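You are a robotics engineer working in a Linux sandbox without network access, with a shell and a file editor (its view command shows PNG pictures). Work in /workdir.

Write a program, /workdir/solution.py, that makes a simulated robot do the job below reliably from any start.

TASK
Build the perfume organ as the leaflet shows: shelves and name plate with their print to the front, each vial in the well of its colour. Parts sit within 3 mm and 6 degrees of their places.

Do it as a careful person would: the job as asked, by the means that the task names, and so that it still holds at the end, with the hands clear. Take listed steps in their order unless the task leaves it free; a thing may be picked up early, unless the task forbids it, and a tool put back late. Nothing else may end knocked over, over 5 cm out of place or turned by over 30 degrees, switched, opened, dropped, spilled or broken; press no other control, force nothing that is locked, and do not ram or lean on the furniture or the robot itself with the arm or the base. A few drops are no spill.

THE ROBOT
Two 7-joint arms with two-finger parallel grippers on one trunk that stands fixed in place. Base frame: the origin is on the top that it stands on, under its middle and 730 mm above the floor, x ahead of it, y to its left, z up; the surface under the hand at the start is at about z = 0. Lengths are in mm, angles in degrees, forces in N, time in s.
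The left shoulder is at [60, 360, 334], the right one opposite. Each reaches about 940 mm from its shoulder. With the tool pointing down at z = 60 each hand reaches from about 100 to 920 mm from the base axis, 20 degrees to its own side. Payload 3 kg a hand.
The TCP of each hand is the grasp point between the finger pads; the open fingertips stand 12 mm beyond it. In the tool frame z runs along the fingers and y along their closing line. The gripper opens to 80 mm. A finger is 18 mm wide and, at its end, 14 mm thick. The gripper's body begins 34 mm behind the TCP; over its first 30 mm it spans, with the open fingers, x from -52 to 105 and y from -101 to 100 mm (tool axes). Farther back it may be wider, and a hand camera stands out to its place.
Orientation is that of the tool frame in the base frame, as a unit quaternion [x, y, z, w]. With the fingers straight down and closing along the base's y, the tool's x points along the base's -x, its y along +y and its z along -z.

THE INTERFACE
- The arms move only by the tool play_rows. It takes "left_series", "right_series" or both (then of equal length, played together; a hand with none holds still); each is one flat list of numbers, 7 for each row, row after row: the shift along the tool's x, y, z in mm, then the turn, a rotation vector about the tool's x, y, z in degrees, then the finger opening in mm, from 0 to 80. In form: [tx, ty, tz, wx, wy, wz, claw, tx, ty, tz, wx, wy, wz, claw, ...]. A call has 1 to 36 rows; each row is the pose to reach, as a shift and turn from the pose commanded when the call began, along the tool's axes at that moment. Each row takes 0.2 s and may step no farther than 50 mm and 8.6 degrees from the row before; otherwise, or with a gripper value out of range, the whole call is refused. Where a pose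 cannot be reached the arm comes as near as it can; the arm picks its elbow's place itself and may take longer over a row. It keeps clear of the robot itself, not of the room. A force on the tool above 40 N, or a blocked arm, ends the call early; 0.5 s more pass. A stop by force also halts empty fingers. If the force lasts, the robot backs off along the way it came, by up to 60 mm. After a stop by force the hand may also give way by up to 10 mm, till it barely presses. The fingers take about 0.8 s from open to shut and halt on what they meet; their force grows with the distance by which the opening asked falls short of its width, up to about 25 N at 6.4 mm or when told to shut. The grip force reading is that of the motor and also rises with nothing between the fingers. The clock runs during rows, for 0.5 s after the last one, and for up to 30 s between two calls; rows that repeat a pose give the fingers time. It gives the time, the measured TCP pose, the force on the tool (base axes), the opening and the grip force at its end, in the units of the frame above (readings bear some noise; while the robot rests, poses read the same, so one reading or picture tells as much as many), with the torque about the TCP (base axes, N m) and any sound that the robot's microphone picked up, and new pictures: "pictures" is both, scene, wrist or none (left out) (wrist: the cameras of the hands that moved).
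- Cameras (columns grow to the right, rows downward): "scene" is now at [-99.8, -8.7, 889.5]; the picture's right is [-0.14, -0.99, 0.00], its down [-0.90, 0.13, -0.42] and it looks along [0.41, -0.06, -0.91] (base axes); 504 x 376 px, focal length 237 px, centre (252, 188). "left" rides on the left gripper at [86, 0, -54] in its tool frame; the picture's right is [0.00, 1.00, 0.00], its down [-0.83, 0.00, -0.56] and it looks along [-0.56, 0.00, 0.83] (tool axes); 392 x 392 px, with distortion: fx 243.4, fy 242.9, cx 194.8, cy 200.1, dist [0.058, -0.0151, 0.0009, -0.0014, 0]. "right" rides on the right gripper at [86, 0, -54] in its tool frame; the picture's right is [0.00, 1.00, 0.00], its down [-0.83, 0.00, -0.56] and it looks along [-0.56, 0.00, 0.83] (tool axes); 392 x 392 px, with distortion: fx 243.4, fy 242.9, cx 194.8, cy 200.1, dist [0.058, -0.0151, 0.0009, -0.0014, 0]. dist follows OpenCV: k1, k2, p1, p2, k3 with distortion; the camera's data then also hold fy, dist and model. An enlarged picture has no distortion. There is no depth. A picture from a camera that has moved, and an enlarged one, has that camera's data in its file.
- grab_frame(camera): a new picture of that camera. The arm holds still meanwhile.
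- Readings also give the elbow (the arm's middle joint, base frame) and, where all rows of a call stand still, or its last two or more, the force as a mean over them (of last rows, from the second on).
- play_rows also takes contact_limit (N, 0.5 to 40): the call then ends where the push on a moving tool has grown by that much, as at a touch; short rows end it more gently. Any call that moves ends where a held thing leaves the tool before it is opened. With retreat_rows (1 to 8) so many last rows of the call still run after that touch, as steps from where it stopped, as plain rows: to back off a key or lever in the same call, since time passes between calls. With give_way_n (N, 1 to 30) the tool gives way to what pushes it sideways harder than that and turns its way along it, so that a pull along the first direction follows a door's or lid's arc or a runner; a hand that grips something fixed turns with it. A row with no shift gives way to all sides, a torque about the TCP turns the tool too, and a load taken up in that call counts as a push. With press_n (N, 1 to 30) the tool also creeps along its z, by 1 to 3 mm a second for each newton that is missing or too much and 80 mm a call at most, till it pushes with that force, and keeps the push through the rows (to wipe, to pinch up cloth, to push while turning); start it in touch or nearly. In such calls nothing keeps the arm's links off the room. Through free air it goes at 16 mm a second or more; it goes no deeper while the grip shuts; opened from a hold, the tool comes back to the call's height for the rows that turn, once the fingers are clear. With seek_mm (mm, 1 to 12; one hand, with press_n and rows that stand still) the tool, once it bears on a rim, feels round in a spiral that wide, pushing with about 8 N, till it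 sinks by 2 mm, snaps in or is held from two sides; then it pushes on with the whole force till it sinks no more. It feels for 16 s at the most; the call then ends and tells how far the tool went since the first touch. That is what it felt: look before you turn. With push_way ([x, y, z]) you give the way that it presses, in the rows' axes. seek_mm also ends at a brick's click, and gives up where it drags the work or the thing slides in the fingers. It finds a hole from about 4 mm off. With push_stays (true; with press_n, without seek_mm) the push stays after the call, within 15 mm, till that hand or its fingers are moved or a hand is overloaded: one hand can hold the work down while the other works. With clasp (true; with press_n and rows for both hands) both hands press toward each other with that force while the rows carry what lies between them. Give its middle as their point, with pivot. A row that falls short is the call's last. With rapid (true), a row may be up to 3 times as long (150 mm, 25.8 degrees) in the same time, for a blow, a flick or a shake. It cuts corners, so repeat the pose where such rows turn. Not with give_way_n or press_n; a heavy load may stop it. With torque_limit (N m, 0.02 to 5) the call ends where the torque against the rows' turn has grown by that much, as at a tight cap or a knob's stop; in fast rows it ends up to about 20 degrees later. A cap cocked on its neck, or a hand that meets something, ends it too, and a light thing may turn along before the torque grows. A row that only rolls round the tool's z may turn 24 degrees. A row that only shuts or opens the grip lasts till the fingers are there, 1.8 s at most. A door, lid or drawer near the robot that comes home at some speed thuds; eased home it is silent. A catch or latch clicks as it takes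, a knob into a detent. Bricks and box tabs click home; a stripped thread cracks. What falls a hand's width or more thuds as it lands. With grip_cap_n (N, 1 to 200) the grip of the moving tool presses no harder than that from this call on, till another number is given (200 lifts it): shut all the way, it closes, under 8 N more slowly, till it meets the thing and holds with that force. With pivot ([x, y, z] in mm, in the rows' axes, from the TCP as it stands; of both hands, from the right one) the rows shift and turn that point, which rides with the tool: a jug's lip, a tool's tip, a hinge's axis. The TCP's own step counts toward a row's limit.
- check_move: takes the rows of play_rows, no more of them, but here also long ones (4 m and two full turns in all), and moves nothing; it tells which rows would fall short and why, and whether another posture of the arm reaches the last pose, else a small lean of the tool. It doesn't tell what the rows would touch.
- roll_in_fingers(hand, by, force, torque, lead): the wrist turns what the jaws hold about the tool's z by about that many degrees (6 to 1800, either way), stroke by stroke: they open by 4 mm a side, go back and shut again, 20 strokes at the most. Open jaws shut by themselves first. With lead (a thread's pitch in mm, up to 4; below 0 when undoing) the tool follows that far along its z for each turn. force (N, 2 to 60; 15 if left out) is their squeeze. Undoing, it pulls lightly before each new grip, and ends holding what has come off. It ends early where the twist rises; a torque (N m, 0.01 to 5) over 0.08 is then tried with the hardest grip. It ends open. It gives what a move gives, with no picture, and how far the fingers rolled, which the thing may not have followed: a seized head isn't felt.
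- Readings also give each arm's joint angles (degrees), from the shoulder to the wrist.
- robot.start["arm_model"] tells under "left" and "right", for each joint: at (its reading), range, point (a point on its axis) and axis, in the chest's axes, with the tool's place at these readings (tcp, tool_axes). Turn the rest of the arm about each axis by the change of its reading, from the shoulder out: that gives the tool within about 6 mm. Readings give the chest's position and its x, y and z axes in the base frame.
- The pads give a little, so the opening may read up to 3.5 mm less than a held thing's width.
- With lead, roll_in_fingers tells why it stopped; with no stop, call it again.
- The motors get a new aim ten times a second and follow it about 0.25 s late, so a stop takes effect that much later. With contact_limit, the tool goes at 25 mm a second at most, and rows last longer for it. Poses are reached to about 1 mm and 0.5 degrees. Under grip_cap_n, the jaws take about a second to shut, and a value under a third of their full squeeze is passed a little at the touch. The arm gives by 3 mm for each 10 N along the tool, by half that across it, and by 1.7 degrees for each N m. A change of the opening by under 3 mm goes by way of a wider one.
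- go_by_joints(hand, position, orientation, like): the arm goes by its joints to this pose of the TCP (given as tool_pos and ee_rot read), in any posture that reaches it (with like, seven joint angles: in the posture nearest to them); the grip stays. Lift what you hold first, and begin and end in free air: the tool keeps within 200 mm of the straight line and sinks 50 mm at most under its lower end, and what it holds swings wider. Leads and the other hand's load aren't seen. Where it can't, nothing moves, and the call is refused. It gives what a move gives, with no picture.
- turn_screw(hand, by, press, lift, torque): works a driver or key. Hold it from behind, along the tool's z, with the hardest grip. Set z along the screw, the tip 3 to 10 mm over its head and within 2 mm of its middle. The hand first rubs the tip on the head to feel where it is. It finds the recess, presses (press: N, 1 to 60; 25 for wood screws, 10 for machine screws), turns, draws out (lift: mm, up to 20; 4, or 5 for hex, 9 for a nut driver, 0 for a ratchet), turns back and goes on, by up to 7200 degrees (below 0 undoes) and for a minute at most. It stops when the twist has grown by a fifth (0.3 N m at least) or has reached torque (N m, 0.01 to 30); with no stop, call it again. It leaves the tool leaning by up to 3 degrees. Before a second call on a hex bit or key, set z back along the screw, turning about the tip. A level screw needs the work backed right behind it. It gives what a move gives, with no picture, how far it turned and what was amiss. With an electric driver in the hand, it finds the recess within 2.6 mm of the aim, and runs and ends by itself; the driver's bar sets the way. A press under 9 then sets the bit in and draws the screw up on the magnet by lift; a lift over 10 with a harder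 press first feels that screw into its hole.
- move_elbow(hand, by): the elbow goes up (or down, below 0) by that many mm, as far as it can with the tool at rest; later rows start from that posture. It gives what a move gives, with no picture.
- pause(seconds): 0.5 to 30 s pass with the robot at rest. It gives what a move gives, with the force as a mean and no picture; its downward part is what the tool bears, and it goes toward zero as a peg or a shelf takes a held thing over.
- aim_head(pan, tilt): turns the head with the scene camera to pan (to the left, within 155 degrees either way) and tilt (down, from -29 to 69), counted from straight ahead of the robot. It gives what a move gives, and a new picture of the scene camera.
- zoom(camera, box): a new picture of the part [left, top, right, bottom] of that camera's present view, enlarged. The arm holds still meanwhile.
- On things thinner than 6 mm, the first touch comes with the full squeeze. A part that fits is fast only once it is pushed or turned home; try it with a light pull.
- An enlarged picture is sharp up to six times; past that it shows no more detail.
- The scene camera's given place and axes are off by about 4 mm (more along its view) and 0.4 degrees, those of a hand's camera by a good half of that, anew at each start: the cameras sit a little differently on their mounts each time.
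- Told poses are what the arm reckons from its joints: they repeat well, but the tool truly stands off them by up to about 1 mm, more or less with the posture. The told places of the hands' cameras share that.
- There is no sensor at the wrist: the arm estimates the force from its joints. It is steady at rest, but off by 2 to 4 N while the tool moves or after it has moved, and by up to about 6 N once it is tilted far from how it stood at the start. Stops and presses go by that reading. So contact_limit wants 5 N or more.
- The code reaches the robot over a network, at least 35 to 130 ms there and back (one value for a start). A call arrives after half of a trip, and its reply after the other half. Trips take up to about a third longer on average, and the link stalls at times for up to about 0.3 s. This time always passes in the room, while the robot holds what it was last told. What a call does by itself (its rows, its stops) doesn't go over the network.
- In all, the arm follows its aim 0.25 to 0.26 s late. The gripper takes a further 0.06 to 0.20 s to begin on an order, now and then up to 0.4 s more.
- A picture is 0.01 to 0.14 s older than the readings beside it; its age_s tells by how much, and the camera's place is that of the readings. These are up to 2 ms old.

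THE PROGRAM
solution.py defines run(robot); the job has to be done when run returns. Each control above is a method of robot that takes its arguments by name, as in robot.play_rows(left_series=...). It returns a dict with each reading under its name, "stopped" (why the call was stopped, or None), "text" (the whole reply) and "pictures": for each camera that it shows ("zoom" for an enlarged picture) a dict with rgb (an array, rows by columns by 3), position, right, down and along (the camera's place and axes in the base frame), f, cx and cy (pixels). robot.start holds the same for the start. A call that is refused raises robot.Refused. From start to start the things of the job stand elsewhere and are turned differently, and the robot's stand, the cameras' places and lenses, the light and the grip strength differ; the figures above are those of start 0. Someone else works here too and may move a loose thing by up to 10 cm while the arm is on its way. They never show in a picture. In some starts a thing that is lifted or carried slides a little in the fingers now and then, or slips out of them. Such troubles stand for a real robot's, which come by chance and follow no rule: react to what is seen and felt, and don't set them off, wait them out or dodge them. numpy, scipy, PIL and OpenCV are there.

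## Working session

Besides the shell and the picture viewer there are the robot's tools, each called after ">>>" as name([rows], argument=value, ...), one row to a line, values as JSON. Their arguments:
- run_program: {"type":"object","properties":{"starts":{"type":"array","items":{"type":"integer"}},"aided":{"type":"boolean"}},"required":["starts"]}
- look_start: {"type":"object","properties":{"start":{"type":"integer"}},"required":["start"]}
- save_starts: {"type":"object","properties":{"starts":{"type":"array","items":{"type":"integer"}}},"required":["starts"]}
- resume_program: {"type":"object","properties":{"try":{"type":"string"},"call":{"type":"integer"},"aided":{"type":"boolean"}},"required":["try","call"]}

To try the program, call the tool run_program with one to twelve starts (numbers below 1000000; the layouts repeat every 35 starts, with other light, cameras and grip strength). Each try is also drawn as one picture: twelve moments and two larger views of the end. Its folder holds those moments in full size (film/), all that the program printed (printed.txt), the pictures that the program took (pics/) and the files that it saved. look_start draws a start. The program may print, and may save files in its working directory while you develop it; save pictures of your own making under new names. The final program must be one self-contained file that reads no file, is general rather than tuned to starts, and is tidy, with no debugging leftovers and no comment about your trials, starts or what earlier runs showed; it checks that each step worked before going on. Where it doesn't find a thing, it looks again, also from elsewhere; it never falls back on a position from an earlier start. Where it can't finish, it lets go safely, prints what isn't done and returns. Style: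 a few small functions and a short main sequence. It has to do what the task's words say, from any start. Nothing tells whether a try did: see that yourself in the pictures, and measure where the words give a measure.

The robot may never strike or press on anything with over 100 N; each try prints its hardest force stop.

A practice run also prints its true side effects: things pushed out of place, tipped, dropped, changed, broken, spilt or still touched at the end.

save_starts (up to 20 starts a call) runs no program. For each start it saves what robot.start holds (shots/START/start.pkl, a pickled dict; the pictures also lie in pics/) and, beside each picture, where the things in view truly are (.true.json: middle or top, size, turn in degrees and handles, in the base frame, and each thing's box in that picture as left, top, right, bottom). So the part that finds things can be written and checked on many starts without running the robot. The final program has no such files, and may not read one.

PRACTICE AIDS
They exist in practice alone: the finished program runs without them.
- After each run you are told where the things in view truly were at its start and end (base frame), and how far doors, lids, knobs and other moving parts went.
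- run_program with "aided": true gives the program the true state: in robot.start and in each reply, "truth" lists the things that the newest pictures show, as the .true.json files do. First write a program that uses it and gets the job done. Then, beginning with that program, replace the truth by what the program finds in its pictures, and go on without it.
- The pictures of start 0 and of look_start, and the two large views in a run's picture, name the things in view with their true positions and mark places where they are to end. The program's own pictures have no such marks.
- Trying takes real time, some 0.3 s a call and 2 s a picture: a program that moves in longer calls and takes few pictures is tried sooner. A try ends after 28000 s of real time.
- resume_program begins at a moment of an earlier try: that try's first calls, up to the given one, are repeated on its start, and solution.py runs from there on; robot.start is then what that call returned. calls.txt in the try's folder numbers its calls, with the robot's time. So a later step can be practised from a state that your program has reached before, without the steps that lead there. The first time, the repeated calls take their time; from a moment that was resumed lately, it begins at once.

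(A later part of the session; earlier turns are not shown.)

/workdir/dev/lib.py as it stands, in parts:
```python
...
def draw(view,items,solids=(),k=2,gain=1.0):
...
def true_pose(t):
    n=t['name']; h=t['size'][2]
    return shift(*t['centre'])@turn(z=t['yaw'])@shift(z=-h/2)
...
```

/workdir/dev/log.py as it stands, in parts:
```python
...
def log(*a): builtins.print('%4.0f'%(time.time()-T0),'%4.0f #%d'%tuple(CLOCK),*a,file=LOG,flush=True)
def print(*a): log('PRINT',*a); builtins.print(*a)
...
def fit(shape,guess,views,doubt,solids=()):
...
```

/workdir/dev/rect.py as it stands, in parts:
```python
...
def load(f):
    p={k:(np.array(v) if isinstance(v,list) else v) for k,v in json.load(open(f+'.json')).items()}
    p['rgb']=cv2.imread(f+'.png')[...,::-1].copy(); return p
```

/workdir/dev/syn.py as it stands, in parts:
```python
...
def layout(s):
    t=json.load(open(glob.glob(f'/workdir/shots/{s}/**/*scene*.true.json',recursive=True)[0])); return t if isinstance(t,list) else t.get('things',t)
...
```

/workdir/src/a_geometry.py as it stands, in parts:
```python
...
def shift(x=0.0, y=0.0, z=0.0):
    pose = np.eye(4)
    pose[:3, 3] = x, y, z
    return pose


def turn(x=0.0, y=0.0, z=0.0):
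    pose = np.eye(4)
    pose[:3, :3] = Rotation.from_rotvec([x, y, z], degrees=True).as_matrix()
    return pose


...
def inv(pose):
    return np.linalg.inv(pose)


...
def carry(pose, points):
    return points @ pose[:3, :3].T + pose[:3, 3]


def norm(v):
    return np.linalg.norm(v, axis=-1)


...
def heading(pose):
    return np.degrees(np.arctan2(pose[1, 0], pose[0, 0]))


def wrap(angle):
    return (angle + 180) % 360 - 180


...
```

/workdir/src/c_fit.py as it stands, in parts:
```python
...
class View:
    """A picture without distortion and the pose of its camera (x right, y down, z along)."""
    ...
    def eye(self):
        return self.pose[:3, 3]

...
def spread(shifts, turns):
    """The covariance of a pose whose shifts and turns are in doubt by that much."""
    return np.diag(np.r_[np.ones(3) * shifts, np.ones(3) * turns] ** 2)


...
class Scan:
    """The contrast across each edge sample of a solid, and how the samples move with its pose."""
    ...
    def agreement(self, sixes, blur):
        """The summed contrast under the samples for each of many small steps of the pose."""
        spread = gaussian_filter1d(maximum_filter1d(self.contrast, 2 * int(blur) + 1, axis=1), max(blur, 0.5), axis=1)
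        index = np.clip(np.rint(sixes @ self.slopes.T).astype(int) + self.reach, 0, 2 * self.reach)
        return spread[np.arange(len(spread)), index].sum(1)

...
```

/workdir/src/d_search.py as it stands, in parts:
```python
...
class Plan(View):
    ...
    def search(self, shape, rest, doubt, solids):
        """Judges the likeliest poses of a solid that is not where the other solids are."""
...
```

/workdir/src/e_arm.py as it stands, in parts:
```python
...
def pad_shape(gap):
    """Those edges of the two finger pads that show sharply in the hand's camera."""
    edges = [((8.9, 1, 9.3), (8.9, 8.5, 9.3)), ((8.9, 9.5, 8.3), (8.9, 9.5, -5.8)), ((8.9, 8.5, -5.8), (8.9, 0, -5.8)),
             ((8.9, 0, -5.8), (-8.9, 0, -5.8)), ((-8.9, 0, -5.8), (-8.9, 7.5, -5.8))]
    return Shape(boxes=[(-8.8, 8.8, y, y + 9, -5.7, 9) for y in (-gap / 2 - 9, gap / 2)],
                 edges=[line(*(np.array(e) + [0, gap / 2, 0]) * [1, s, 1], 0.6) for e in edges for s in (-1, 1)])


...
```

```bash
cd /workdir/dev; cat > t54.py <<'E'
from syn import *
import re
rows=[]
for f in sorted(glob.glob('/workdir/runs/0[34]*_start*/plan1.pkl')):
    run=f.split('/')[3]; s=int(run.split('start')[1])
    if any(r==s for r in rows): continue
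    rows.append(s)
    try: L=layout(s%35)
    except Exception: continue
    d=pickle.load(open(f,'rb'))['after']; P={};T={}
    for t in L:
        n=t['name']; k='base' if 'base' in n else 'name plate' if 'plate' in n else NAMES[n.split()[0]]+' shelf' if 'shelf' in n else n.split()[0]+' vial' if 'vial' in n else None
        if 'side' in n: k=min(('left side','right side'),key=lambda q:norm((d[q][0]-true_pose(t))[:2,3]))
        if k and d[k][0] is not None: T[k]=true_pose(t); P[k]=d[k][0]
    if 'base' not in T: continue
    flat=lambda p:shift(*p[:2,3])@turn(z=heading(p))
    ks=[k for k in T if k!='base']
    out=[]
    for C in (np.eye(4),shift(*(T['base']-P['base'])[:2,3]),flat(T['base'])@inv(flat(P['base']))):
        e=np.array([carry(C@P[k],KIT[k].shape.middle)-carry(T[k],KIT[k].shape.middle) for k in ks])[:,:2]
        out.append('%4.1f/%4.1f'%(np.median(norm(e)),norm(e).max()))
    print(run,*out,'base err',(P['base']-T['base'])[:3,3].round(1),round(wrap(heading(P['base'])-heading(T['base'])),2),ks[np.argmax(norm(e))])
E
python3 t54.py; grep -n -B12 -A3 "PRINT" ../runs/040_start18/log.txt | cut -c1-230 | head -70
```

```text
031_start5  2.9/ 7.8  1.5/ 4.9  2.8/ 4.7 base err [-3.3 -0.3 -1.5] 0.72 right side
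031_start6  8.0/11.2  2.3/ 5.3  1.3/ 5.9 base err [3.8 4.6 0.9] 0.22 rose shelf
033_start11  6.7/ 8.0  4.9/ 6.2  3.1/ 5.7 base err [ 1.7 -0.9  3.2] 0.81 rose shelf
033_start12  4.5/ 5.5  2.7/ 3.8  0.7/ 4.0 base err [ 1.6  2.5 -0.2] 0.7 rose shelf
033_start15  2.0/ 4.3  2.2/ 4.8  1.2/ 5.8 base err [-3.3  1.1  1.1] 0.28 rose shelf
033_start16  7.5/ 8.3  2.1/ 2.9  1.3/ 2.2 base err [ 5.1  1.8 -0.2] 0.31 black vial
033_start7  9.8/12.3  2.2/ 4.4  2.1/ 5.6 base err [-8.1  1.4 -4.3] -0.37 name plate
036_start0  1.2/ 5.3  1.5/ 4.9  1.1/ 2.9 base err [-1.3  1.7 -0.5] 0.4 teal shelf
036_start10  2.9/ 4.0  1.5/ 2.8  3.1/ 4.5 base err [-3.  -1.6  0.2] -0.34 purple vial
036_start14  5.3/ 7.2  2.6/ 4.4  2.2/ 4.9 base err [3.  0.4 1.3] 0.11 rose shelf
036_start17  2.4/ 8.2  2.5/ 6.2  3.6/ 5.8 base err [ 0.1 -3.8 -4.9] 0.51 left side
036_start18  7.2/64.9  1.0/58.0  0.9/58.0 base err [2.7 6.8 0.2] -0.28 teal shelf
036_start19  5.7/ 7.6  3.1/ 4.7  1.3/ 3.7 base err [-2.5  6.1  0.1] 0.48 rose shelf
036_start4  9.0/11.4  2.6/ 4.0  1.4/ 2.7 base err [-3.6 -8.4 -0. ] 0.29 orange vial
036_start8  9.5/10.2  1.8/ 2.6  1.7/ 2.4 base err [-5.3 -6.3  1.4] -0.04 teal shelf
037_start2  2.0/ 5.2  1.4/ 3.9  2.0/ 6.0 base err [0.6 1.4 1.3] 0.49 rose shelf
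038_start1  2.8/ 3.7  2.9/ 3.8  2.4/ 3.6 base err [-0.1  0.7  0.8] 0.12 rose shelf
038_start13  3.6/ 7.8  5.4/ 6.6  4.4/ 5.4 base err [-2.2  5.2  3.5] 0.26 blue vial
038_start3  3.5/ 7.6  3.2/ 4.7  3.5/ 4.4 base err [-2.5  3.9  2.4] -0.09 teal shelf
038_start9  5.8/ 9.2  3.5/ 6.6  2.8/ 6.6 base err [-2.7 -2.3 -5.2] -0.35 name plate
040_start36  6.7/ 7.8  3.7/ 5.5  2.3/ 3.1 base err [-3.5 -6.   0.8] 0.44 orange vial
040_start37  3.5/49.6  1.1/47.9  3.1/48.8 base err [ 2.1  1.8 -1.2] 0.68 left side
040_start38  6.4/ 7.2  3.1/ 4.4  4.1/ 5.2 base err [-4.2 -5.5  2.7] -0.28 orange vial
040_start44  9.4/13.1  3.7/ 4.9  3.1/ 4.0 base err [-8.6 -6.2  2.2] 0.2 blue vial
040_start47  3.9/ 8.1  4.2/ 5.7  3.3/ 7.2 base err [0.5 3.3 4.3] 0.33 rose shelf
040_start48  7.0/ 8.3  3.7/ 8.0  5.6/ 6.6 base err [ 1.  -3.6  5.1] -0.6 blue vial
040_start54  7.9/ 9.5  0.8/ 5.8  1.4/ 4.6 base err [-7.1 -3.1  0.6] -0.26 rose shelf
87- 402  162 #106     r 2  [288.4, 109.7, 81.3] gap 23.7 F [0.9, 1.5, 1.6]  err [0. 0. 0.]  
88- 403  164 #107     r 6  [277.9, 111.1, 109.3] gap 23.7 F [1.7, 1.5, 0.1]  err [-0.3  0.1 -0.2]  
89- 405  165 #109     r 4  [284.5, 74.6, 166.0] gap 23.7 F [1.0, 2.4, -2.4]  err [-0.2 -0.3 -0. ]  
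90- 408  168 #113     r 3  [292.4, 144.8, 165.7] gap 23.7 F [1.6, -0.9, 2.0]  err [-0.3  0.3  0. ]  
91- 411  169 #115   fit 23 right side 0.90 d [ 0.24 -0.02 -0.08 -0.02 -0.19 -0.09] at [321.7 106.2   5.7  83.5   0.2]
92- 412  169 #115   fit 24 right side 0.90 d [  0.24  -0.02 -10.07  -0.02  -0.19  -0.09] at [321.6 106.2   5.7  83.5   0.2]
93- 412  169 #115   sits [ 0.24 -0.02 -0.08 -0.02 -0.19 -0.09]
94- 412  169 #115 install cream shelf
95- 412  169 #115 route cream shelf
96- 424  181 #118     r 2  [219.2, -799.6, 419.7] gap 23.7 F [0.8, 3.3, 0.7]  err [-0.8  0.4 -0.3]  [7, -42, -59, 121, -35, 84, 19]
97- 448  181 #124   -> right [ 0.  0. 18. -0. 20.  0.] ('NOTE spot', array([174., 100.,   0., -90.,   0.]))
98- 458  198 #127     r 10  [450.7, 160.2, 167.4] gap 53.6 F [0.9, 1.4, 1.8] right hand out of reach, approached as far as the arm can: row 2 (row 2: joint 1 at its end (1 is at the shoulder); short by 28.0 mm and 4.0 degrees) err
99: 458  198 #127 PRINT the right arm falls short
100- 458  198 #127 survey 2
101- 465  206 #129     r 35  [218.9, -800.3, 416.8] gap 53.6 F [2.1, 0.7, -0.9]  err [-1.1 -0.3 -3.2]  [30, -73, -59, 118, -59, 108, 37]
102- 525  206 #133 install cream shelf
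103- 525  206 #133 route cream shelf
104- 567  206 #139   -> right [45.  0. 18. -0.  0.  0.] ('NOTE spot', array([174., 100.,   0., -90.,   0.]))
105- 578  253 #142     r 12  [450.4, 107.7, 170.7] gap 53.6 F [0.4, 0.9, -0.9] right hand out of reach, approached as far as the arm can: row 3 (row 3: joint 1 at its end (1 is at the shoulder); short by 23.0 mm and 3.0 degrees) e
106: 578  253 #142 PRINT the right arm falls short
107- 578  253 #142 survey 3
108- 585  262 #144     r 36  [219.0, -800.4, 419.3] gap 53.6 F [2.0, 0.5, -0.9]  err [-1.  -0.4 -0.7]  [32, -78, -57, 117, -62, 112, 39]
109- 627  262 #148 install cream shelf
--
624-1773 1116 #798     l 3  [343.9, -83.5, 185.2] gap 16.4 F [-1.3, -0.9, -1.0]  err [-0.5  0.8 -0.1]  
625-1775 1117 #800   fit 234 black vial 0.98 d [ 1.37  0.72  0.82  0.23 -0.19 -0.01] at [347.9 -48.2  38.3  83.9   0.3]
626-1775 1117 #800   fit 235 black vial 0.98 d [ 1.37  0.73 -9.18  0.23 -0.19 -0.01] at [347.9 -48.2  38.3  83.9   0.3]
627-1775 1117 #800   sits [ 1.37  0.72  0.82  0.23 -0.19 -0.01]
628-1775 1117 #800 install name plate
629-1778 1122 #802     l 17  [364.6, -61.6, 138.7] gap 16.4 F [-0.9, 0.1, -1.6]  err [ 0.3 -0.6 -0.2]  [64, 30, -6, 105, -9, 80, -38]
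630-1781 1124 #806     l 3  [432.8, -67.9, 123.5] gap 16.4 F [-2.7, 0.4, -0.2]  err [ 0.4  0.5 -0.8]  
631-1783 1125 #808   fit 236 name plate 0.96 d [-0.01  2.93 -0.19  4.39 -0.11 -0.14] at [395.3   1.7   6.3  83.8   4.4]
632-1783 1125 #808   fit 237 name plate 0.90 d [ 0.01  4.64 -9.86 -1.03 -0.27 -0.09] at [391.4   2.1   6.8  83.8  11. ]
633-1783 1125 #808   sits [-0.01  2.93 -0.19  4.39 -0.11 -0.14]
634-1783 1125 #808 clear_away
635-1791 1136 #811     l 6  [219.5, 799.6, 420.6] gap 16.4 F [0.0, -0.2, -1.1]  err [-0.5 -0.4  0.6]  [-9, -29, -51, 123, -23, 78, 9]
636:1791 1136 #811 PRINT not done: []
```

```bash
cd /workdir; n=$(grep -n "lies badly" runs/040_start36/log.txt | cut -d: -f1); sed -n "$((n-22)),\$p" runs/040_start36/log.txt | cut -c1-180 | grep -v "^.*  [lr] [0-9]* " ; grep -nE "name plate" runs/040_start18/log.txt | cut -c1-180
```

```text
1269  787 #683   -> left [-66.   0.  36.  -0. -34.  -0.] 
1280  797 #691   fit 218 name plate 0.81 d [-6.66  8.48  6.86  0.73  1.26  0.27] at [487.5 291.4   9.2 -88.    0.4]
1281  797 #693 pick left name plate
1285  800 #697   fit 219 name plate 0.98 d [-0.47 -0.38 -0.09  0.06 -0.04 -0.05] at [487.1 291.8   9.1 -88.    0.3]
1292  808 #701 put left
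1303  814 #705   fit 220 organ 0.90 d [-0.6   5.59  1.99 -0.43  0.18  0.11] at [375.5 -15.9   6.4 -90.9   0.5]
1306  816 #707   fit 221 name plate 0.64 d [ 0.08  1.15  0.11 -0.19 -0.03  1.03] at [298.7 -14.8  85.8 -90.4  11.9]
1307  816 #707   fit 222 name plate 0.66 d [ 1.5   1.59 -1.89 -0.29 -0.23  0.47] at [299.5 -16.2  83.9 -91.   11.8]
1307  816 #707   fit 223 name plate 0.68 d [ 7.19  0.82 10.28 -0.23 -1.08  0.21] at [296.1 -21.9  95.6 -91.4  11.9]
1314  820 #710   fit 224 organ 0.90 d [ 0.62 -0.03  0.09 -0.28  0.03 -0.12] at [375.4 -16.5   6.4 -91.1   0.3]
1317  822 #712   fit 225 name plate 0.81 d [ 0.08  0.26  0.12 -0.12 -0.01 -0.52] at [304.  -15.4  36.  -91.4  11.8]
1318  822 #712   fit 226 name plate 0.87 d [-7.55  0.21 11.3  -0.07  0.36 -0.93] at [301.8  -7.7  47.  -91.8  11.9]
1318  822 #712   fit 227 name plate 0.85 d [ 0.3   0.27  8.74  0.03  7.45 -0.58] at [302.2 -15.6  44.5 -89.9  14.1]
1318  822 #712 PRINT the name plate lies badly in the hand
1320  823 #713 survey 2
1341  828 #719   NOTE name plate [577.7 348.4 205.6 -39.3  11.9] False
1341  828 #719 install name plate
1341  828 #719 route name plate
1360  828 #724   -> left [-59.08  -1.42  24.77   0.1  -34.09   0.14] ('NOTE spot', array([222., -50.,   0., -90.,   0.]))
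1360  828 #724 set_down left
1370  847 #728   fit 228 name plate 0.82 d [ 0.01  0.2   0.23  0.02 -0.02 -0.17] at [223.1 -50.   69.8 -90.1   0.1]
1370  847 #728   fit 229 name plate 0.81 d [-1.47  0.19  2.25  0.08 -0.08 -0.18] at [223.1 -48.5  71.8 -90.1   0.1]
1370  847 #728   fit 230 name plate 0.95 d [17.29  0.15  1.79  0.08 -0.49 -0.21] at [223.1 -67.3  71.3 -90.2   0.5]
1378  853 #732 route name plate
1378  853 #734   -> left [-66.   0.  36.  -0. -34.  -0.] 
1385  858 #742   fit 231 name plate 1.00 d [ 11.45   0.15 -11.01   0.22   0.    -0.01] at [222.9 -61.8   5.8 -90.    0.3]
1386  858 #744 pick left name plate
1389  861 #748   fit 232 name plate 1.00 d [ 0.04 -0.01  0.01  0.02 -0.03 -0.11] at [222.9 -61.9   5.8 -90.1   0.3]
1398  868 #752 put left
1404  871 #756   fit 233 organ 0.89 d [-0.38  0.09  0.01 -0.46  0.17  0.04] at [375.5 -16.1   6.5 -91.    0.5]
1407  873 #758   fit 234 name plate 0.95 d [ 0.14  2.32 -0.03 -0.38 -0.05 -0.19] at [305.1 -14.7  88.8 -91.3  11.3]
1408  873 #758   fit 235 name plate 0.95 d [ 0.35  2.05  0.47 -0.65 -0.19 -0.19] at [304.7 -14.9  89.2 -91.3  11.1]
1408  873 #758   fit 236 name plate 0.60 d [ 5.28  1.64 10.06 -0.25 -0.48 -0.2 ] at [302.3 -19.8  98.5 -91.4  11.5]
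1415  877 #761   fit 237 organ 0.91 d [ 0.19 -0.23 -0.09 -0.31 -0.   -0.02] at [375.3 -16.3   6.4 -91.1   0.3]
1418  879 #763   fit 238 name plate 1.00 d [ 0.15 -0.02 -0.08  0.01 -0.03 -0.09] at [303.7 -14.9  36.  -91.3  11.9]
1418  879 #763   fit 239 name plate 1.00 d [ 0.14 -0.   -0.24  0.    0.   -0.09] at [303.8 -14.9  35.8 -91.3  11.9]
1419  879 #763   fit 240 name plate 1.00 d [-0.07  0.03 -0.72 -0.01  0.03 -0.08] at [303.9 -14.7  35.3 -91.3  11.8]
1455  897 #778   fit 241 name plate 0.94 d [-0.05  0.23  0.24 -0.15  0.14 -0.13] at [303.6 -14.9  13.6 -91.2   0.2]
1456  897 #778   fit 242 name plate 0.86 d [-0.06  4.92 -9.21 -0.76  0.36 -0.2 ] at [310.2 -15.   14.4 -91.2  11.2]
1456  897 #778   sits [-0.05  0.23  0.24 -0.15  0.14 -0.13]
1456  897 #778 survey 3
1480  904 #784   NOTE name plate [303.3 -15.   13.4 -91.1   0. ] False
1480  904 #784 install name plate
1498  926 #792   fit 243 name plate 0.92 d [ 0.03  2.59  0.17  3.64  0.14 -0.12] at [305.9 -15.   13.5 -91.2   3.6]
1498  926 #792   fit 244 name plate 0.86 d [-0.01  4.82 -9.29 -1.11  0.44 -0.21] at [310.2 -15.1  14.3 -91.2  10.9]
1498  926 #792   sits [ 0.03  2.59  0.17  3.64  0.14 -0.12]
1498  926 #792 clear_away
1504  933 #794 PRINT not done: []
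21: 169   18 #19   seen name plate [484.3 289.7   3.8 -90.9   1.2] False
580:1663 1018 #734 install name plate
581:1663 1018 #734 route name plate
585:1676 1033 #745   fit 222 name plate 0.99 d [ 6.32 -2.6  -0.91  1.57  0.31  0.56] at [481.6 283.4   3.  -90.4   0.4]
586:1677 1033 #747 pick left name plate
588:1680 1036 #751   fit 223 name plate 1.00 d [ 0.23 -0.26 -0.09  0.06 -0.05 -0.02] at [481.4 283.2   2.9 -90.4   0.4]
596:1699 1054 #762   fit 225 name plate 0.96 d [-0.57  0.16  0.06  0.01  0.14  0.15] at [397.1   1.5  81.3  84.   12.4]
597:1699 1054 #762   fit 226 name plate 0.96 d [-0.6   0.15  0.08 -0.    0.39  0.15] at [397.1   1.5  81.4  84.1  12.4]
598:1700 1054 #762   fit 227 name plate 1.00 d [-2.45  0.16 -3.08 -0.01  4.58  0.16] at [396.2  -0.3  78.3  85.   13.2]
601:1708 1060 #767   fit 229 name plate 1.00 d [-0.04  0.02 -0.12  0.04  0.05  0.01] at [397.    1.2  29.6  84.   12. ]
602:1709 1060 #767   fit 230 name plate 1.00 d [-0.13  0.01 -0.33  0.04  0.33  0.01] at [397.    1.1  29.4  84.1  12. ]
603:1709 1060 #767   fit 231 name plate 1.00 d [-1.82  0.01 -3.14  0.05  4.83 -0.01] at [396.2  -0.5  26.6  85.   12.9]
615:1736 1082 #784   fit 232 name plate 0.98 d [ 0.05  2.79 -0.28  3.93 -0.26 -0.14] at [395.4   1.7   6.2  83.8   3.9]
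616:1737 1082 #784   fit 233 name plate 0.90 d [ 0.06  4.55 -9.97 -1.36 -0.31 -0.11] at [391.5   2.1   6.7  83.8  10.6]
621:1758 1093 #791   NOTE name plate [398.2   1.4   6.5  83.9   0. ] False
628:1775 1117 #800 install name plate
631:1783 1125 #808   fit 236 name plate 0.96 d [-0.01  2.93 -0.19  4.39 -0.11 -0.14] at [395.3   1.7   6.3  83.8   4.4]
632:1783 1125 #808   fit 237 name plate 0.90 d [ 0.01  4.64 -9.86 -1.03 -0.27 -0.09] at [391.4   2.1   6.8  83.8  11. ]
```

```bash
cd /workdir; grep -E "fit [0-9]+ organ|  -> " runs/040_start36/log.txt | cut -c1-120 | awk '/->/{h=$5} /organ/{print h,$0}' | awk 'NR%2==0' | cut -c1-130; python3 - <<'E'
import pickle,glob,numpy as np,re
np.set_printoptions(suppress=True,precision=1,linewidth=200)
for r in sorted(glob.glob('/workdir/runs/0[34][06-9]_start*')):
    f=sorted(glob.glob(r+'/state*.pkl'))
    if f:
        d=pickle.load(open(f[0],'rb')); print(r[14:],*[m[:3,3]-[86,0,-54] for m,_ in d['arms']])
E
```

```text
right  274  103 #56   fit 8 organ 0.99 d [ 0.28  0.01 -0.4   0.    0.12 -0.06] at [373.3 -14.1   0.  -90.9   0.1]
right  369  156 #103   fit 20 organ 0.97 d [-0.23 -0.25 -0.09  0.18 -0.31 -0.03] at [374.7 -15.3  -0.8 -90.9   0.4]
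right  529  262 #189   fit 45 organ 0.81 d [-0.23 -0.14  1.01 -0.23  0.64  0.12] at [373.8 -13.1   1.6 -90.6   0.7]
right  600  308 #232   fit 64 organ 0.87 d [ 0.04 -0.04  0.02 -0.11  0.28  0.09] at [374.  -13.5   0.4 -90.8   0.3]
right  674  354 #275   fit 83 organ 0.93 d [-0.07 -0.19  0.08 -0.23  0.29  0.07] at [373.9 -13.3   0.5 -90.9   0.4]
left  747  413 #321   fit 98 organ 0.89 d [ 0.12 -0.12  0.26 -0.43 -0.2  -0.08] at [369.4 -16.5   4.  -91.2   0.5]
left  810  459 #364   fit 112 organ 0.91 d [ 0.    0.08  0.48 -0.41  0.08  0.06] at [369.4 -16.3   4.4 -91.1   0.4]
left  876  506 #408   fit 126 organ 0.93 d [-0.2  -0.14  0.31  0.09 -0.12 -0.02] at [379.7 -11.9   3.7 -91.1   0.2]
left  940  549 #451   fit 140 organ 0.92 d [ 0.18 -0.07  0.31 -0.05  0.04  0.06] at [376.7 -11.2   5.9 -91.1   0.1]
left 1003  593 #494   fit 155 organ 0.91 d [-0.04  0.14  0.07  0.08 -0.03  0.08] at [379.8 -12.1   3.9 -91.1   0.1]
left 1067  640 #538   fit 169 organ 0.90 d [-0.   -0.37  0.2  -0.09  0.38  0.16] at [369.9 -16.5   4.6 -91.    0.4]
left 1126  685 #581   fit 183 organ 0.86 d [ 0.24 -0.3  -0.19 -0.02  0.12 -0.07] at [369.7 -16.7   4.1 -91.1   0.1]
left 1184  728 #624   fit 197 organ 0.88 d [-0.   -0.03 -0.04  0.02  0.07 -0.01] at [370.  -16.8   4.2 -91.2   0.1]
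left 1244  772 #667   fit 211 organ 0.91 d [-0.17 -0.29  0.06 -0.45  0.29  0.01] at [369.9 -16.4   4.4 -91.1   0.5]
left 1314  820 #710   fit 224 organ 0.90 d [ 0.62 -0.03  0.09 -0.28  0.03 -0.12] at [375.4 -16.5   6.4 -91.1   0.3]
left 1415  877 #761   fit 237 organ 0.91 d [ 0.19 -0.23 -0.09 -0.31 -0.   -0.02] at [375.3 -16.3   6.4 -91.1   0.3]
036_start0 [-1.1 -0.6 -0.5] [ 1.7 -0.2 -3.7]
036_start10 [-0.1 -0.6 -1.5] [-0.6  1.8 -4.7]
036_start11 [-4.1  1.5  2.3] [-2.  -0.1 -0.3]
036_start14 [-2.5 -1.1  0.4] [-3.7  1.5  3.2]
036_start15 [-0.   0.2 -0. ] [-2.9  0.5  4.2]
036_start17 [-0.9  2.3  0.5] [ 2.2 -0.4 -2.7]
036_start18 [-1.1  1.8  2.4] [ 2.1  0.2 -4.1]
036_start19 [-0.3  0.2 -2.3] [-3.1  1.3 -0.7]
036_start4 [-1.1 -2.2  1.5] [-0.2  2.2 -0.2]
036_start5 [ 1.8 -0.9  0.6] [-1.2 -1.7  1.4]
036_start6 [ 1.7 -1.4 -0.9] [-0.3  1.4 -0.1]
036_start8 [ 2.3 -0.2 -2.1] [ 1.3  0.3 -1.3]
037_start0 [-1.1 -0.6 -0.5] [ 1.7 -0.2 -3.7]
037_start2 [ 0.6 -0.5 -2.6] [-1.3  1.  -1.2]
038_start1 [ 1.1 -0.  -1. ] [ 0.3 -2.4 -3.8]
038_start12 [-0.5  1.7 -2.4] [ 0.6 -1.1  2.1]
038_start13 [-1.6 -0.3 -1.6] [ 2.5 -0.4 -2.7]
038_start16 [-0.8 -3.3 -2. ] [ 2.4 -0.1 -1.3]
038_start18 [-1.1  1.8  2.5] [ 2.1  0.2 -4.1]
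038_start2 [ 0.6 -0.5 -2.6] [-1.2  0.9 -1.3]
038_start3 [-0.6 -0.2 -0.9] [ 1.6  0.3 -3.2]
038_start9 [ 0.   1.7 -0.3] [-2.2  0.1 -1.4]
039_start12 [-0.5  1.7 -2.4] [ 0.6 -1.1  2.1]
039_start3 [-0.7 -0.2 -0.9] [ 1.5  0.3 -3.2]
040_start11 [-4.1  1.5  2.3] [-1.9 -0.2 -0.4]
040_start18 [-1.1  1.8  2.5] [ 2.1  0.2 -4.1]
040_start36 [2.2 1.3 1.6] [ 4.3  0.1 -2.8]
040_start37 [ 1.3 -2.9 -3.5] [-0.7  0.6 -2.3]
040_start38 [1.8 2.4 0. ] [-2.6  0.5  1.9]
040_start44 [-2.1  0.7 -0.4] [ 1.5  2.8 -3.7]
040_start47 [ 2.3 -0.4 -2.8] [ 0.7 -1.4 -2.1]
040_start48 [-0.1 -0.1 -0.1] [-1.8 -1.6 -0.7]
040_start54 [ 0.3  0.5 -1.2] [-0.9 -0.  -1.1]
040_start8 [ 2.3 -0.2 -1.9] [ 1.4  0.3 -1.3]
```

```bash
cd /workdir; ls runs/040_start36/pics | head -24; head -20 runs/040_start36/calls.txt | cut -c1-200; cat runs/040_start36/pics/$(ls runs/040_start36/pics | grep zoom | grep json | head -1) | head -c 900; head -4 runs/040_start36/log.txt | cut -c1-200; grep -l "pad_shape" dev/t*.py
```

```text
000_left.json
000_left.png
000_right.json
000_right.png
000_scene.json
000_scene.png
001_scene.json
001_scene.png
007_zoom.json
007_zoom.png
009_zoom.json
009_zoom.png
015_zoom.json
015_zoom.png
017_zoom.json
017_zoom.png
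018_zoom.json
018_zoom.png
019_zoom.json
019_zoom.png
020_zoom.json
020_zoom.png
021_zoom.json
021_zoom.png
1 1.1 s aim_head
2 1.3 s check_move
3 6.4 s play_rows
4 7.5 s play_rows
5 8.6 s pause
6 8.6 s zoom
7 9.7 s pause
8 9.7 s zoom
9 9.9 s check_move
10 14.3 s play_rows
11 15.4 s play_rows
12 16.5 s pause
13 16.6 s zoom
14 17.6 s pause
15 17.7 s zoom
16 17.8 s zoom
17 17.9 s zoom
18 17.9 s zoom
19 18.0 s zoom
20 48.0 s check_move
{"position": [177.1, 726.1, 474.3], "right": [-0.8674, 0.4975, 0.0001], "down": [0.4123, 0.7187, 0.5598], "along": [0.2784, 0.4857, -0.8286], "f": 1023.3, "cx": 669.4, "cy": -212.2, "age_s": 0.103}   8    6 #3     l 22  [219.2, 800.1, 419.4] gap 79.9 F [-0.3, -0.3, -0.8]  err [-0.8  0.1 -0.6]  [-29, -21, -36, 123, -13, 74, 1]
  10    8 #4     l 2  [219.4, 800.0, 419.3] gap 70.0 F [-0.2, -0.4, -0.6]  err [-0.2 -0.1 -0.4]  
  18   14 #10     r 19  [219.9, -799.6, 419.6] gap 79.9 F [-0.2, 1.0, 0.7]  err [-0.1  0.4 -0.4]  [-32, -20, -33, 124, -11, 74, -1]
  20   15 #11     r 2  [219.9, -799.8, 419.8] gap 70.0 F [0.1, 1.2, 0.6]  err [-0.1  0.   0. ]  
dev/t4.py
dev/t5.py
```

```bash
cd /workdir/dev; cat > cal.py <<'E'
from lib import *
import json,re
from PIL import Image
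M0=shift(86,0,-54); M0[:3,:3]=np.array([[0,1,0],[-.8285,0,-.56],[-.56,0,.8285]]).T
def load(run,hand):
    z=sorted(glob.glob(f'/workdir/runs/{run}/pics/*_zoom.json'))[:4][2*hand:2*hand+2]
    V=[View(dict(json.load(open(f)),rgb=np.array(Image.open(f[:-4]+'png').convert('RGB')))) for f in z]
    L=[l for l in open(f'/workdir/runs/{run}/log.txt').readlines()[:8] if re.search(r' [lr] 2  \[',l) and 'gap 7' in l or 'gap 69' in l]
    gap=float(re.search(r'gap ([\d.]+)',L[hand])[1])
    d=pickle.load(open(sorted(glob.glob(f'/workdir/runs/{run}/state*.pkl'))[0],'rb')); M=d['arms'][hand][0].copy(); got=M[:3,3]-[86,0,-54]; M[:3,3]=86,0,-54
    return V,V[0].pose@inv(M),M,gap,got
E
cat > t55.py <<'E'
from cal import *
ims=[]
for run,h in (('040_start36',0),('040_start36',1),('040_start48',0)):
    V,pose,M,gap,got=load(run,h); pads=pad_shape(gap)
    seen,share=fit(pads,pose,V,spread(2.5,.03)); print(run,h,gap,got,(inv(seen)@pose@M)[:3,3]-[86,0,-54],share)
    ims.append(np.vstack([draw(v,[(pads,seen)],k=1.3,gain=1.5) for v in V]))
cv2.imwrite('m.png',np.hstack(ims)[...,::-1])
E
python3 t55.py
```

```text
040_start36 0 70.0 [2.2  1.29 1.62] [-2.3   3.74  5.08] 0.8758169934640523
040_start36 1 70.0 [ 4.26  0.09 -2.78] [ 4.26  0.09 -2.78] 0.9
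040_start48 0 70.1 [-0.05 -0.08 -0.09] [-0.14 -0.04 -0.05] 0.85
```

View /workdir/dev/m.png

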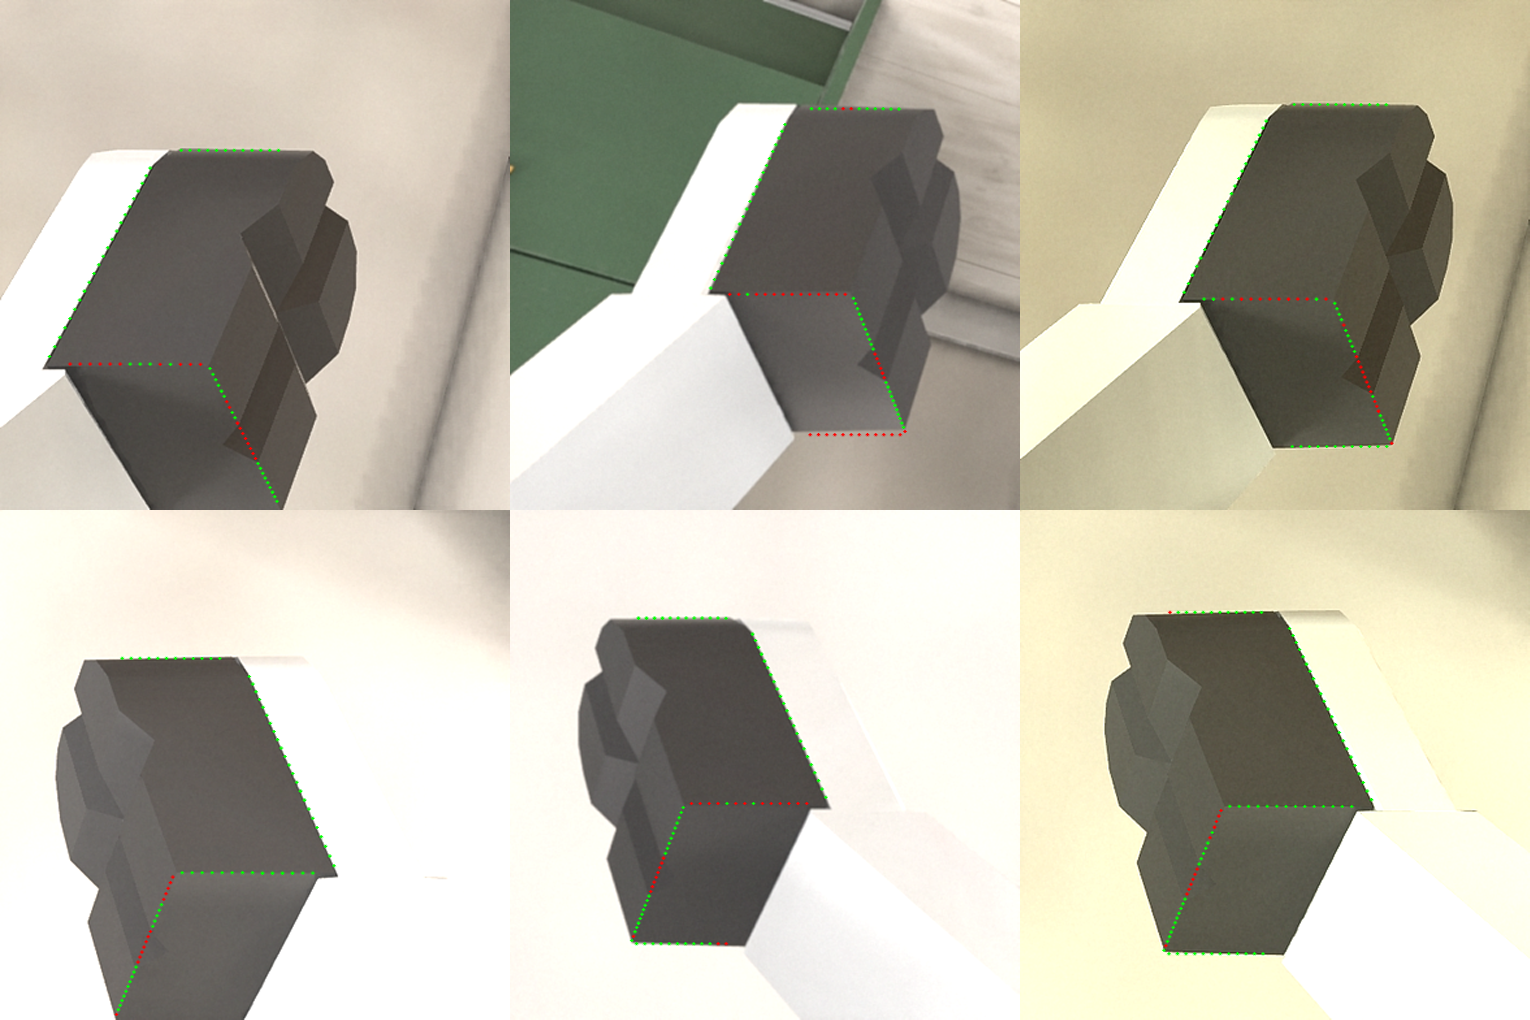

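```bash
cd /workdir/dev; cat > t56.py <<'E'
from cal import *
seen_=set()
runs=[r.split('/')[-1] for r in sorted(glob.glob('/workdir/runs/0[34][06-9]_start*'))]
for run in runs:
    if run[4:] in seen_ or not glob.glob(f'/workdir/runs/{run}/state*.pkl'): continue
    seen_.add(run[4:])
    for h in (int(sys.argv[1]),):
        try: V,pose,M,gap,got=load(run,h)
        except Exception as e: print(run,e); continue
        pads=pad_shape(gap)
        F=[fit(pads,pose@shift(*o),V,spread(2.5,.03)) for o in itertools.product((-3,3),repeat=3)]
        E=np.array([(inv(s)@pose@M)[:3,3]-[86,0,-54] for s,_ in F]); S=np.array([s for _,s in F]); k=np.argmax(S); same=norm(E-E[k])<.5
        print(run,h,got,E[k],'%.2f'%S[k],same.sum(),'other %.2f'%S[~same].max(initial=0),'!!' if norm(got-E[k])>.7 else '',flush=True)
E
(python3 t56.py 0 > a.txt & python3 t56.py 1 > b.txt; wait); cat a.txt b.txt
```

```text
036_start0 0 [-1.15 -0.57 -0.54] [-1.15 -0.58 -0.48] 0.90 8 other 0.00 
036_start10 0 [-0.08 -0.61 -1.51] [-0.08 -0.6  -1.56] 0.88 8 other 0.00 
036_start11 0 [-4.06  1.5   2.28] [-4.06  1.5   2.28] 0.85 6 other 0.68 
036_start14 0 [-2.48 -1.07  0.4 ] [-2.48 -1.07  0.4 ] 0.86 7 other 0.64 
036_start15 0 [-0.01  0.16 -0.05] [-0.01  0.16 -0.05] 0.91 8 other 0.00 
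036_start17 0 [-0.85  2.25  0.54] [-0.85  2.25  0.54] 0.72 4 other 0.49 
036_start18 0 [-1.06  1.77  2.4 ] [-1.06  1.77  2.4 ] 0.82 6 other 0.44 
036_start19 0 [-0.29  0.15 -2.29] [-0.29  0.16 -2.4 ] 0.60 4 other 0.58 
036_start4 0 [-1.1  -2.2   1.54] [-1.1  -2.2   1.54] 0.86 5 other 0.62 
036_start5 0 [ 1.79 -0.94  0.62] [ 1.7  -0.89  0.71] 0.79 5 other 0.48 
036_start6 0 [ 1.71 -1.39 -0.86] [ 1.71 -1.39 -0.83] 0.82 6 other 0.58 
036_start8 0 [ 2.34 -0.18 -2.08] [ 2.33 -0.19 -2.06] 0.71 6 other 0.54 
037_start2 0 [ 0.58 -0.54 -2.56] [ 0.59 -0.54 -2.57] 0.92 7 other 0.42 
038_start1 0 [ 1.05 -0.   -1.03] [ 1.06  0.   -1.04] 0.77 8 other 0.00 
038_start12 0 [-0.49  1.67 -2.44] [-0.49  1.67 -2.16] 0.77 5 other 0.49 
038_start13 0 [-1.62 -0.32 -1.56] [-1.62 -0.32 -1.56] 0.94 6 other 0.41 
038_start16 0 [-0.76 -3.28 -2.02] [-0.76 -3.28 -1.95] 0.65 4 other 0.47 
038_start3 0 [-0.62 -0.22 -0.95] [-0.62 -0.22 -0.95] 0.80 8 other 0.00 
038_start9 0 [ 0.03  1.71 -0.34] [ 0.03  1.71 -0.34] 0.91 5 other 0.72 
040_start36 0 [2.2  1.29 1.62] [-2.3   3.74  5.08] 0.88 2 other 0.55 !!
040_start37 0 [ 1.34 -2.88 -3.46] [ 1.34 -2.88 -3.46] 0.88 5 other 0.62 
040_start38 0 [1.83 2.36 0.04] [1.84 2.36 0.04] 0.86 6 other 0.51 
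040_start44 0 [-2.06  0.68 -0.42] [-2.06  0.67 -0.36] 0.83 7 other 0.22 
040_start47 0 [ 2.31 -0.41 -2.79] [ 2.31 -0.41 -2.77] 0.88 6 other 0.53 
040_start48 0 [-0.05 -0.08 -0.09] [-0.14 -0.04 -0.05] 0.85 8 other 0.00 
040_start54 0 [ 0.33  0.49 -1.2 ] [ 0.33  0.49 -1.2 ] 0.94 8 other 0.00 
036_start0 1 [ 1.71 -0.23 -3.66] [ 1.72 -0.23 -3.66] 0.90 5 other 0.53 
036_start10 1 [-0.63  1.8  -4.68] [-0.63  1.8  -4.68] 0.91 3 other 0.76 
036_start11 1 [-1.96 -0.13 -0.34] [-1.86 -0.19 -0.42] 0.89 8 other 0.00 
036_start14 1 [-3.72  1.47  3.18] [-3.72  1.49  3.54] 0.75 5 other 0.53 
036_start15 1 [-2.88  0.54  4.24] [-2.89  0.54  4.24] 0.93 4 other 0.76 
036_start17 1 [ 2.17 -0.4  -2.69] [ 2.18 -0.39 -2.69] 0.88 6 other 0.53 
036_start18 1 [ 2.09  0.16 -4.12] [ 2.09  0.15 -4.13] 0.86 4 other 0.58 
036_start19 1 [-3.09  1.34 -0.74] [-3.09  1.34 -0.74] 0.92 6 other 0.24 
036_start4 1 [-0.2   2.16 -0.19] [-0.2   2.16 -0.19] 0.88 4 other 0.55 
036_start5 1 [-1.22 -1.7   1.41] [-1.22 -1.71  1.41] 0.93 6 other 0.71 
036_start6 1 [-0.27  1.4  -0.14] [-0.27  1.4  -0.14] 0.93 8 other 0.00 
036_start8 1 [ 1.27  0.35 -1.3 ] [ 1.28  0.35 -1.3 ] 0.94 8 other 0.00 
037_start2 1 [-1.3   0.99 -1.2 ] [-1.29  0.99 -1.2 ] 0.87 7 other 0.25 
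038_start1 1 [ 0.28 -2.38 -3.76] [ 0.28 -2.38 -3.77] 0.91 4 other 0.51 
038_start12 1 [ 0.55 -1.07  2.07] [ 0.56 -1.07  2.12] 0.92 6 other 0.48 
038_start13 1 [ 2.51 -0.37 -2.66] [ 2.52 -0.36 -2.62] 0.89 5 other 0.51 
038_start16 1 [ 2.42 -0.07 -1.26] [ 2.42 -0.07 -1.26] 0.92 7 other 0.66 
038_start3 1 [ 1.56  0.28 -3.16] [ 1.57  0.28 -3.16] 0.93 7 other 0.57 
038_start9 1 [-2.24  0.05 -1.37] [-2.25  0.05 -1.36] 0.88 6 other 0.20 
040_start36 1 [ 4.26  0.09 -2.78] [ 4.26  0.09 -2.78] 0.91 3 other 0.49 
040_start37 1 [-0.69  0.59 -2.34] [-0.69  0.59 -2.33] 0.77 6 other 0.24 
040_start38 1 [-2.63  0.5   1.89] [-2.63  0.51  1.89] 0.93 8 other 0.00 
040_start44 1 [ 1.47  2.81 -3.74] [ 1.47  2.8  -3.75] 0.92 5 other 0.51 
040_start47 1 [ 0.67 -1.41 -2.12] [ 0.67 -1.41 -2.12] 0.97 5 other 0.65 
040_start48 1 [-1.84 -1.6  -0.7 ] [-1.84 -1.6  -0.7 ] 0.84 7 other 0.21 
040_start54 1 [-0.92 -0.03 -1.14] [-0.92 -0.05  5.28] 0.80 4 other 0.40 !!
```

```bash
cd /workdir/dev; grep -E "fit [0-9]+ organ|  -> " ../runs/040_start54/log.txt | cut -c1-120 | awk '/->/{h=$5} /organ/{print h,$0}' | grep right | head -5; cat > t55.py <<'E'
from cal import *
ims=[]
for run,h in (('040_start54',1),):
    V,pose,M,gap,got=load(run,h); pads=pad_shape(gap)
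    F=[fit(pads,pose@shift(*o),V,spread(2.5,.03)) for o in itertools.product((-3,3),repeat=3)]+[fit(pads,pose,V,spread(2.5,.03))]
    for seen,share in F: print((inv(seen)@pose@M)[:3,3]-[86,0,-54],share,[len(Scan(pads,seen,v,[],0).at) for v in V])
    for seen,share in (max(F,key=lambda f:f[1]),F[-1]): ims.append(np.vstack([draw(v,[(pads,seen)],k=1.3,gain=1.5) for v in V]))
cv2.imwrite('m.png',np.hstack(ims)[...,::-1])
E
python3 t55.py
```

```text
right  361  152 #94   fit 16 organ 0.92 d [-0.79  1.33  5.56 -0.1   0.3   0.2 ] at [407.1  -8.4   6.  -91.8   0.3]
right  378  157 #99   fit 20 organ 1.00 d [-0.09  0.14  0.44  0.03  0.21 -0.03] at [407.3  -8.4   6.4 -91.8   0.2]
right  458  210 #141   fit 31 organ 0.82 d [ 1.09 -1.68  1.07  0.2  -0.34 -0.09] at [405.6  -9.4   7.5 -91.9   0.4]
right  471  216 #146   fit 37 organ 0.74 d [ 0.56 -0.69  0.8  -0.11 -0.47  0.  ] at [404.9  -9.9   8.3 -91.9   0.5]
right  551  267 #186   fit 50 organ 0.75 d [-0.98  0.64 -0.62  0.19 -0.01  0.2 ] at [405.5  -9.    7.6 -91.7   0.2]
[-0.92 -0.05  5.28] 0.7960526315789473 [76, 76]
[-3.37 -1.44 -3.3 ] 0.36666666666666664 [90, 90]
[-0.92 -0.05  5.28] 0.7960526315789473 [76, 76]
[ 3.22 -2.47  2.48] 0.3388888888888889 [90, 90]
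[-0.92 -0.05  5.28] 0.7960526315789473 [76, 76]
[-3.37  1.66 -8.05] 0.4025974025974026 [77, 77]
[-0.92 -0.05  5.28] 0.7960526315789473 [76, 76]
[-1.12 -0.08 -9.29] 0.28205128205128205 [78, 78]
[ 3.11 -2.41  2.39] 0.4 [90, 90]
```

View /workdir/dev/m.png

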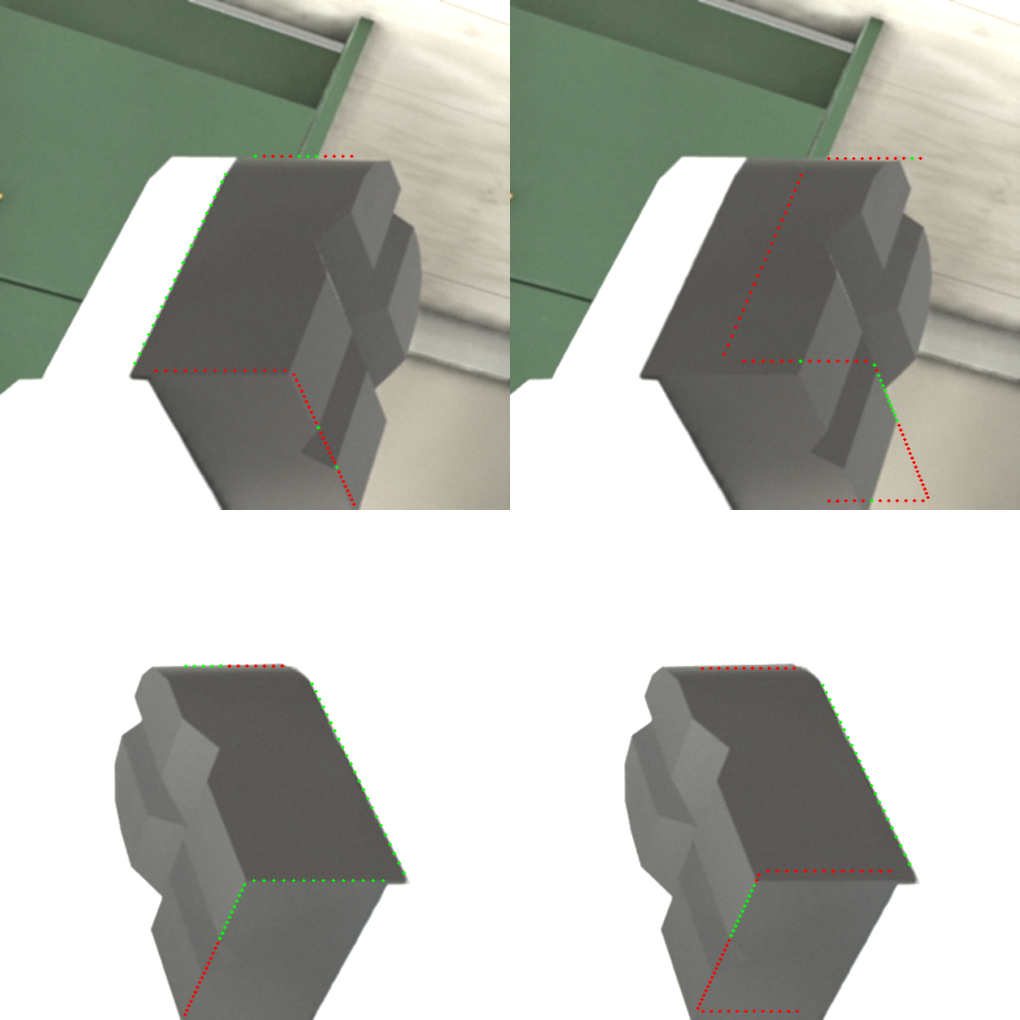

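```bash
cd /workdir/dev; cat > t55.py <<'E'
from cal import *
ims=[]
for run,h in (('036_start19',0),('038_start16',0),('036_start10',1)):
    V,pose,M,gap,got=load(run,h); pads=pad_shape(gap)
    F=sorted([fit(pads,pose@shift(*o),V,spread(2.5,.03)) for o in itertools.product((-4.5,0,4.5),repeat=3)],key=lambda f:-f[1])
    out=[]
    for seen,share in F:
        e=(inv(seen)@pose@M)[:3,3]-[86,0,-54]
        if all(norm(e-o)>.5 for o in out) and len(out)<4: out.append(e); print(run,e,'%.2f'%share,[len(Scan(pads,seen,v,[],0).at) for v in V],sum(Scan(pads,seen,v,[],0).agreement(np.zeros((1,6)),1) for v in V))
    seen=F[0][0]; ims.append(np.vstack([draw(v,[(pads,seen)],k=1.3,gain=1.5) for v in V]))
cv2.imwrite('m.png',np.hstack(ims)[...,::-1])
E
time python3 t55.py
```

```text
036_start19 [-0.29  0.16 -2.39] 0.67 [90, 90] [99.04]
036_start19 [-0.3   0.15 -3.02] 0.58 [90, 90] [95.78]
036_start19 [ 0.14 -0.09 -2.69] 0.51 [90, 90] [87.52]
036_start19 [ 1.92 -1.12 -4.21] 0.49 [90, 90] [81.77]
038_start16 [-0.76 -3.28 -1.95] 0.65 [90, 90] [105.79]
038_start16 [-0.75 -3.28 -2.55] 0.52 [90, 90] [89.43]
038_start16 [-4.69 -0.81  1.59] 0.48 [90, 90] [74.63]
038_start16 [-4.71 -0.8   5.04] 0.32 [90, 90] [57.38]
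036_start10 [-0.63  1.8  -4.68] 0.91 [90, 90] [122.49]
036_start10 [ 3.63 -5.57 -8.29] 0.64 [90, 90] [75.03]
036_start10 [-7.1   5.41  1.08] 0.58 [90, 90] [91.67]
036_start10 [ 0.37 -7.14 -5.33] 0.53 [90, 90] [74.89]
real	0m4.806s
user	0m4.650s
sys	0m0.286s
```

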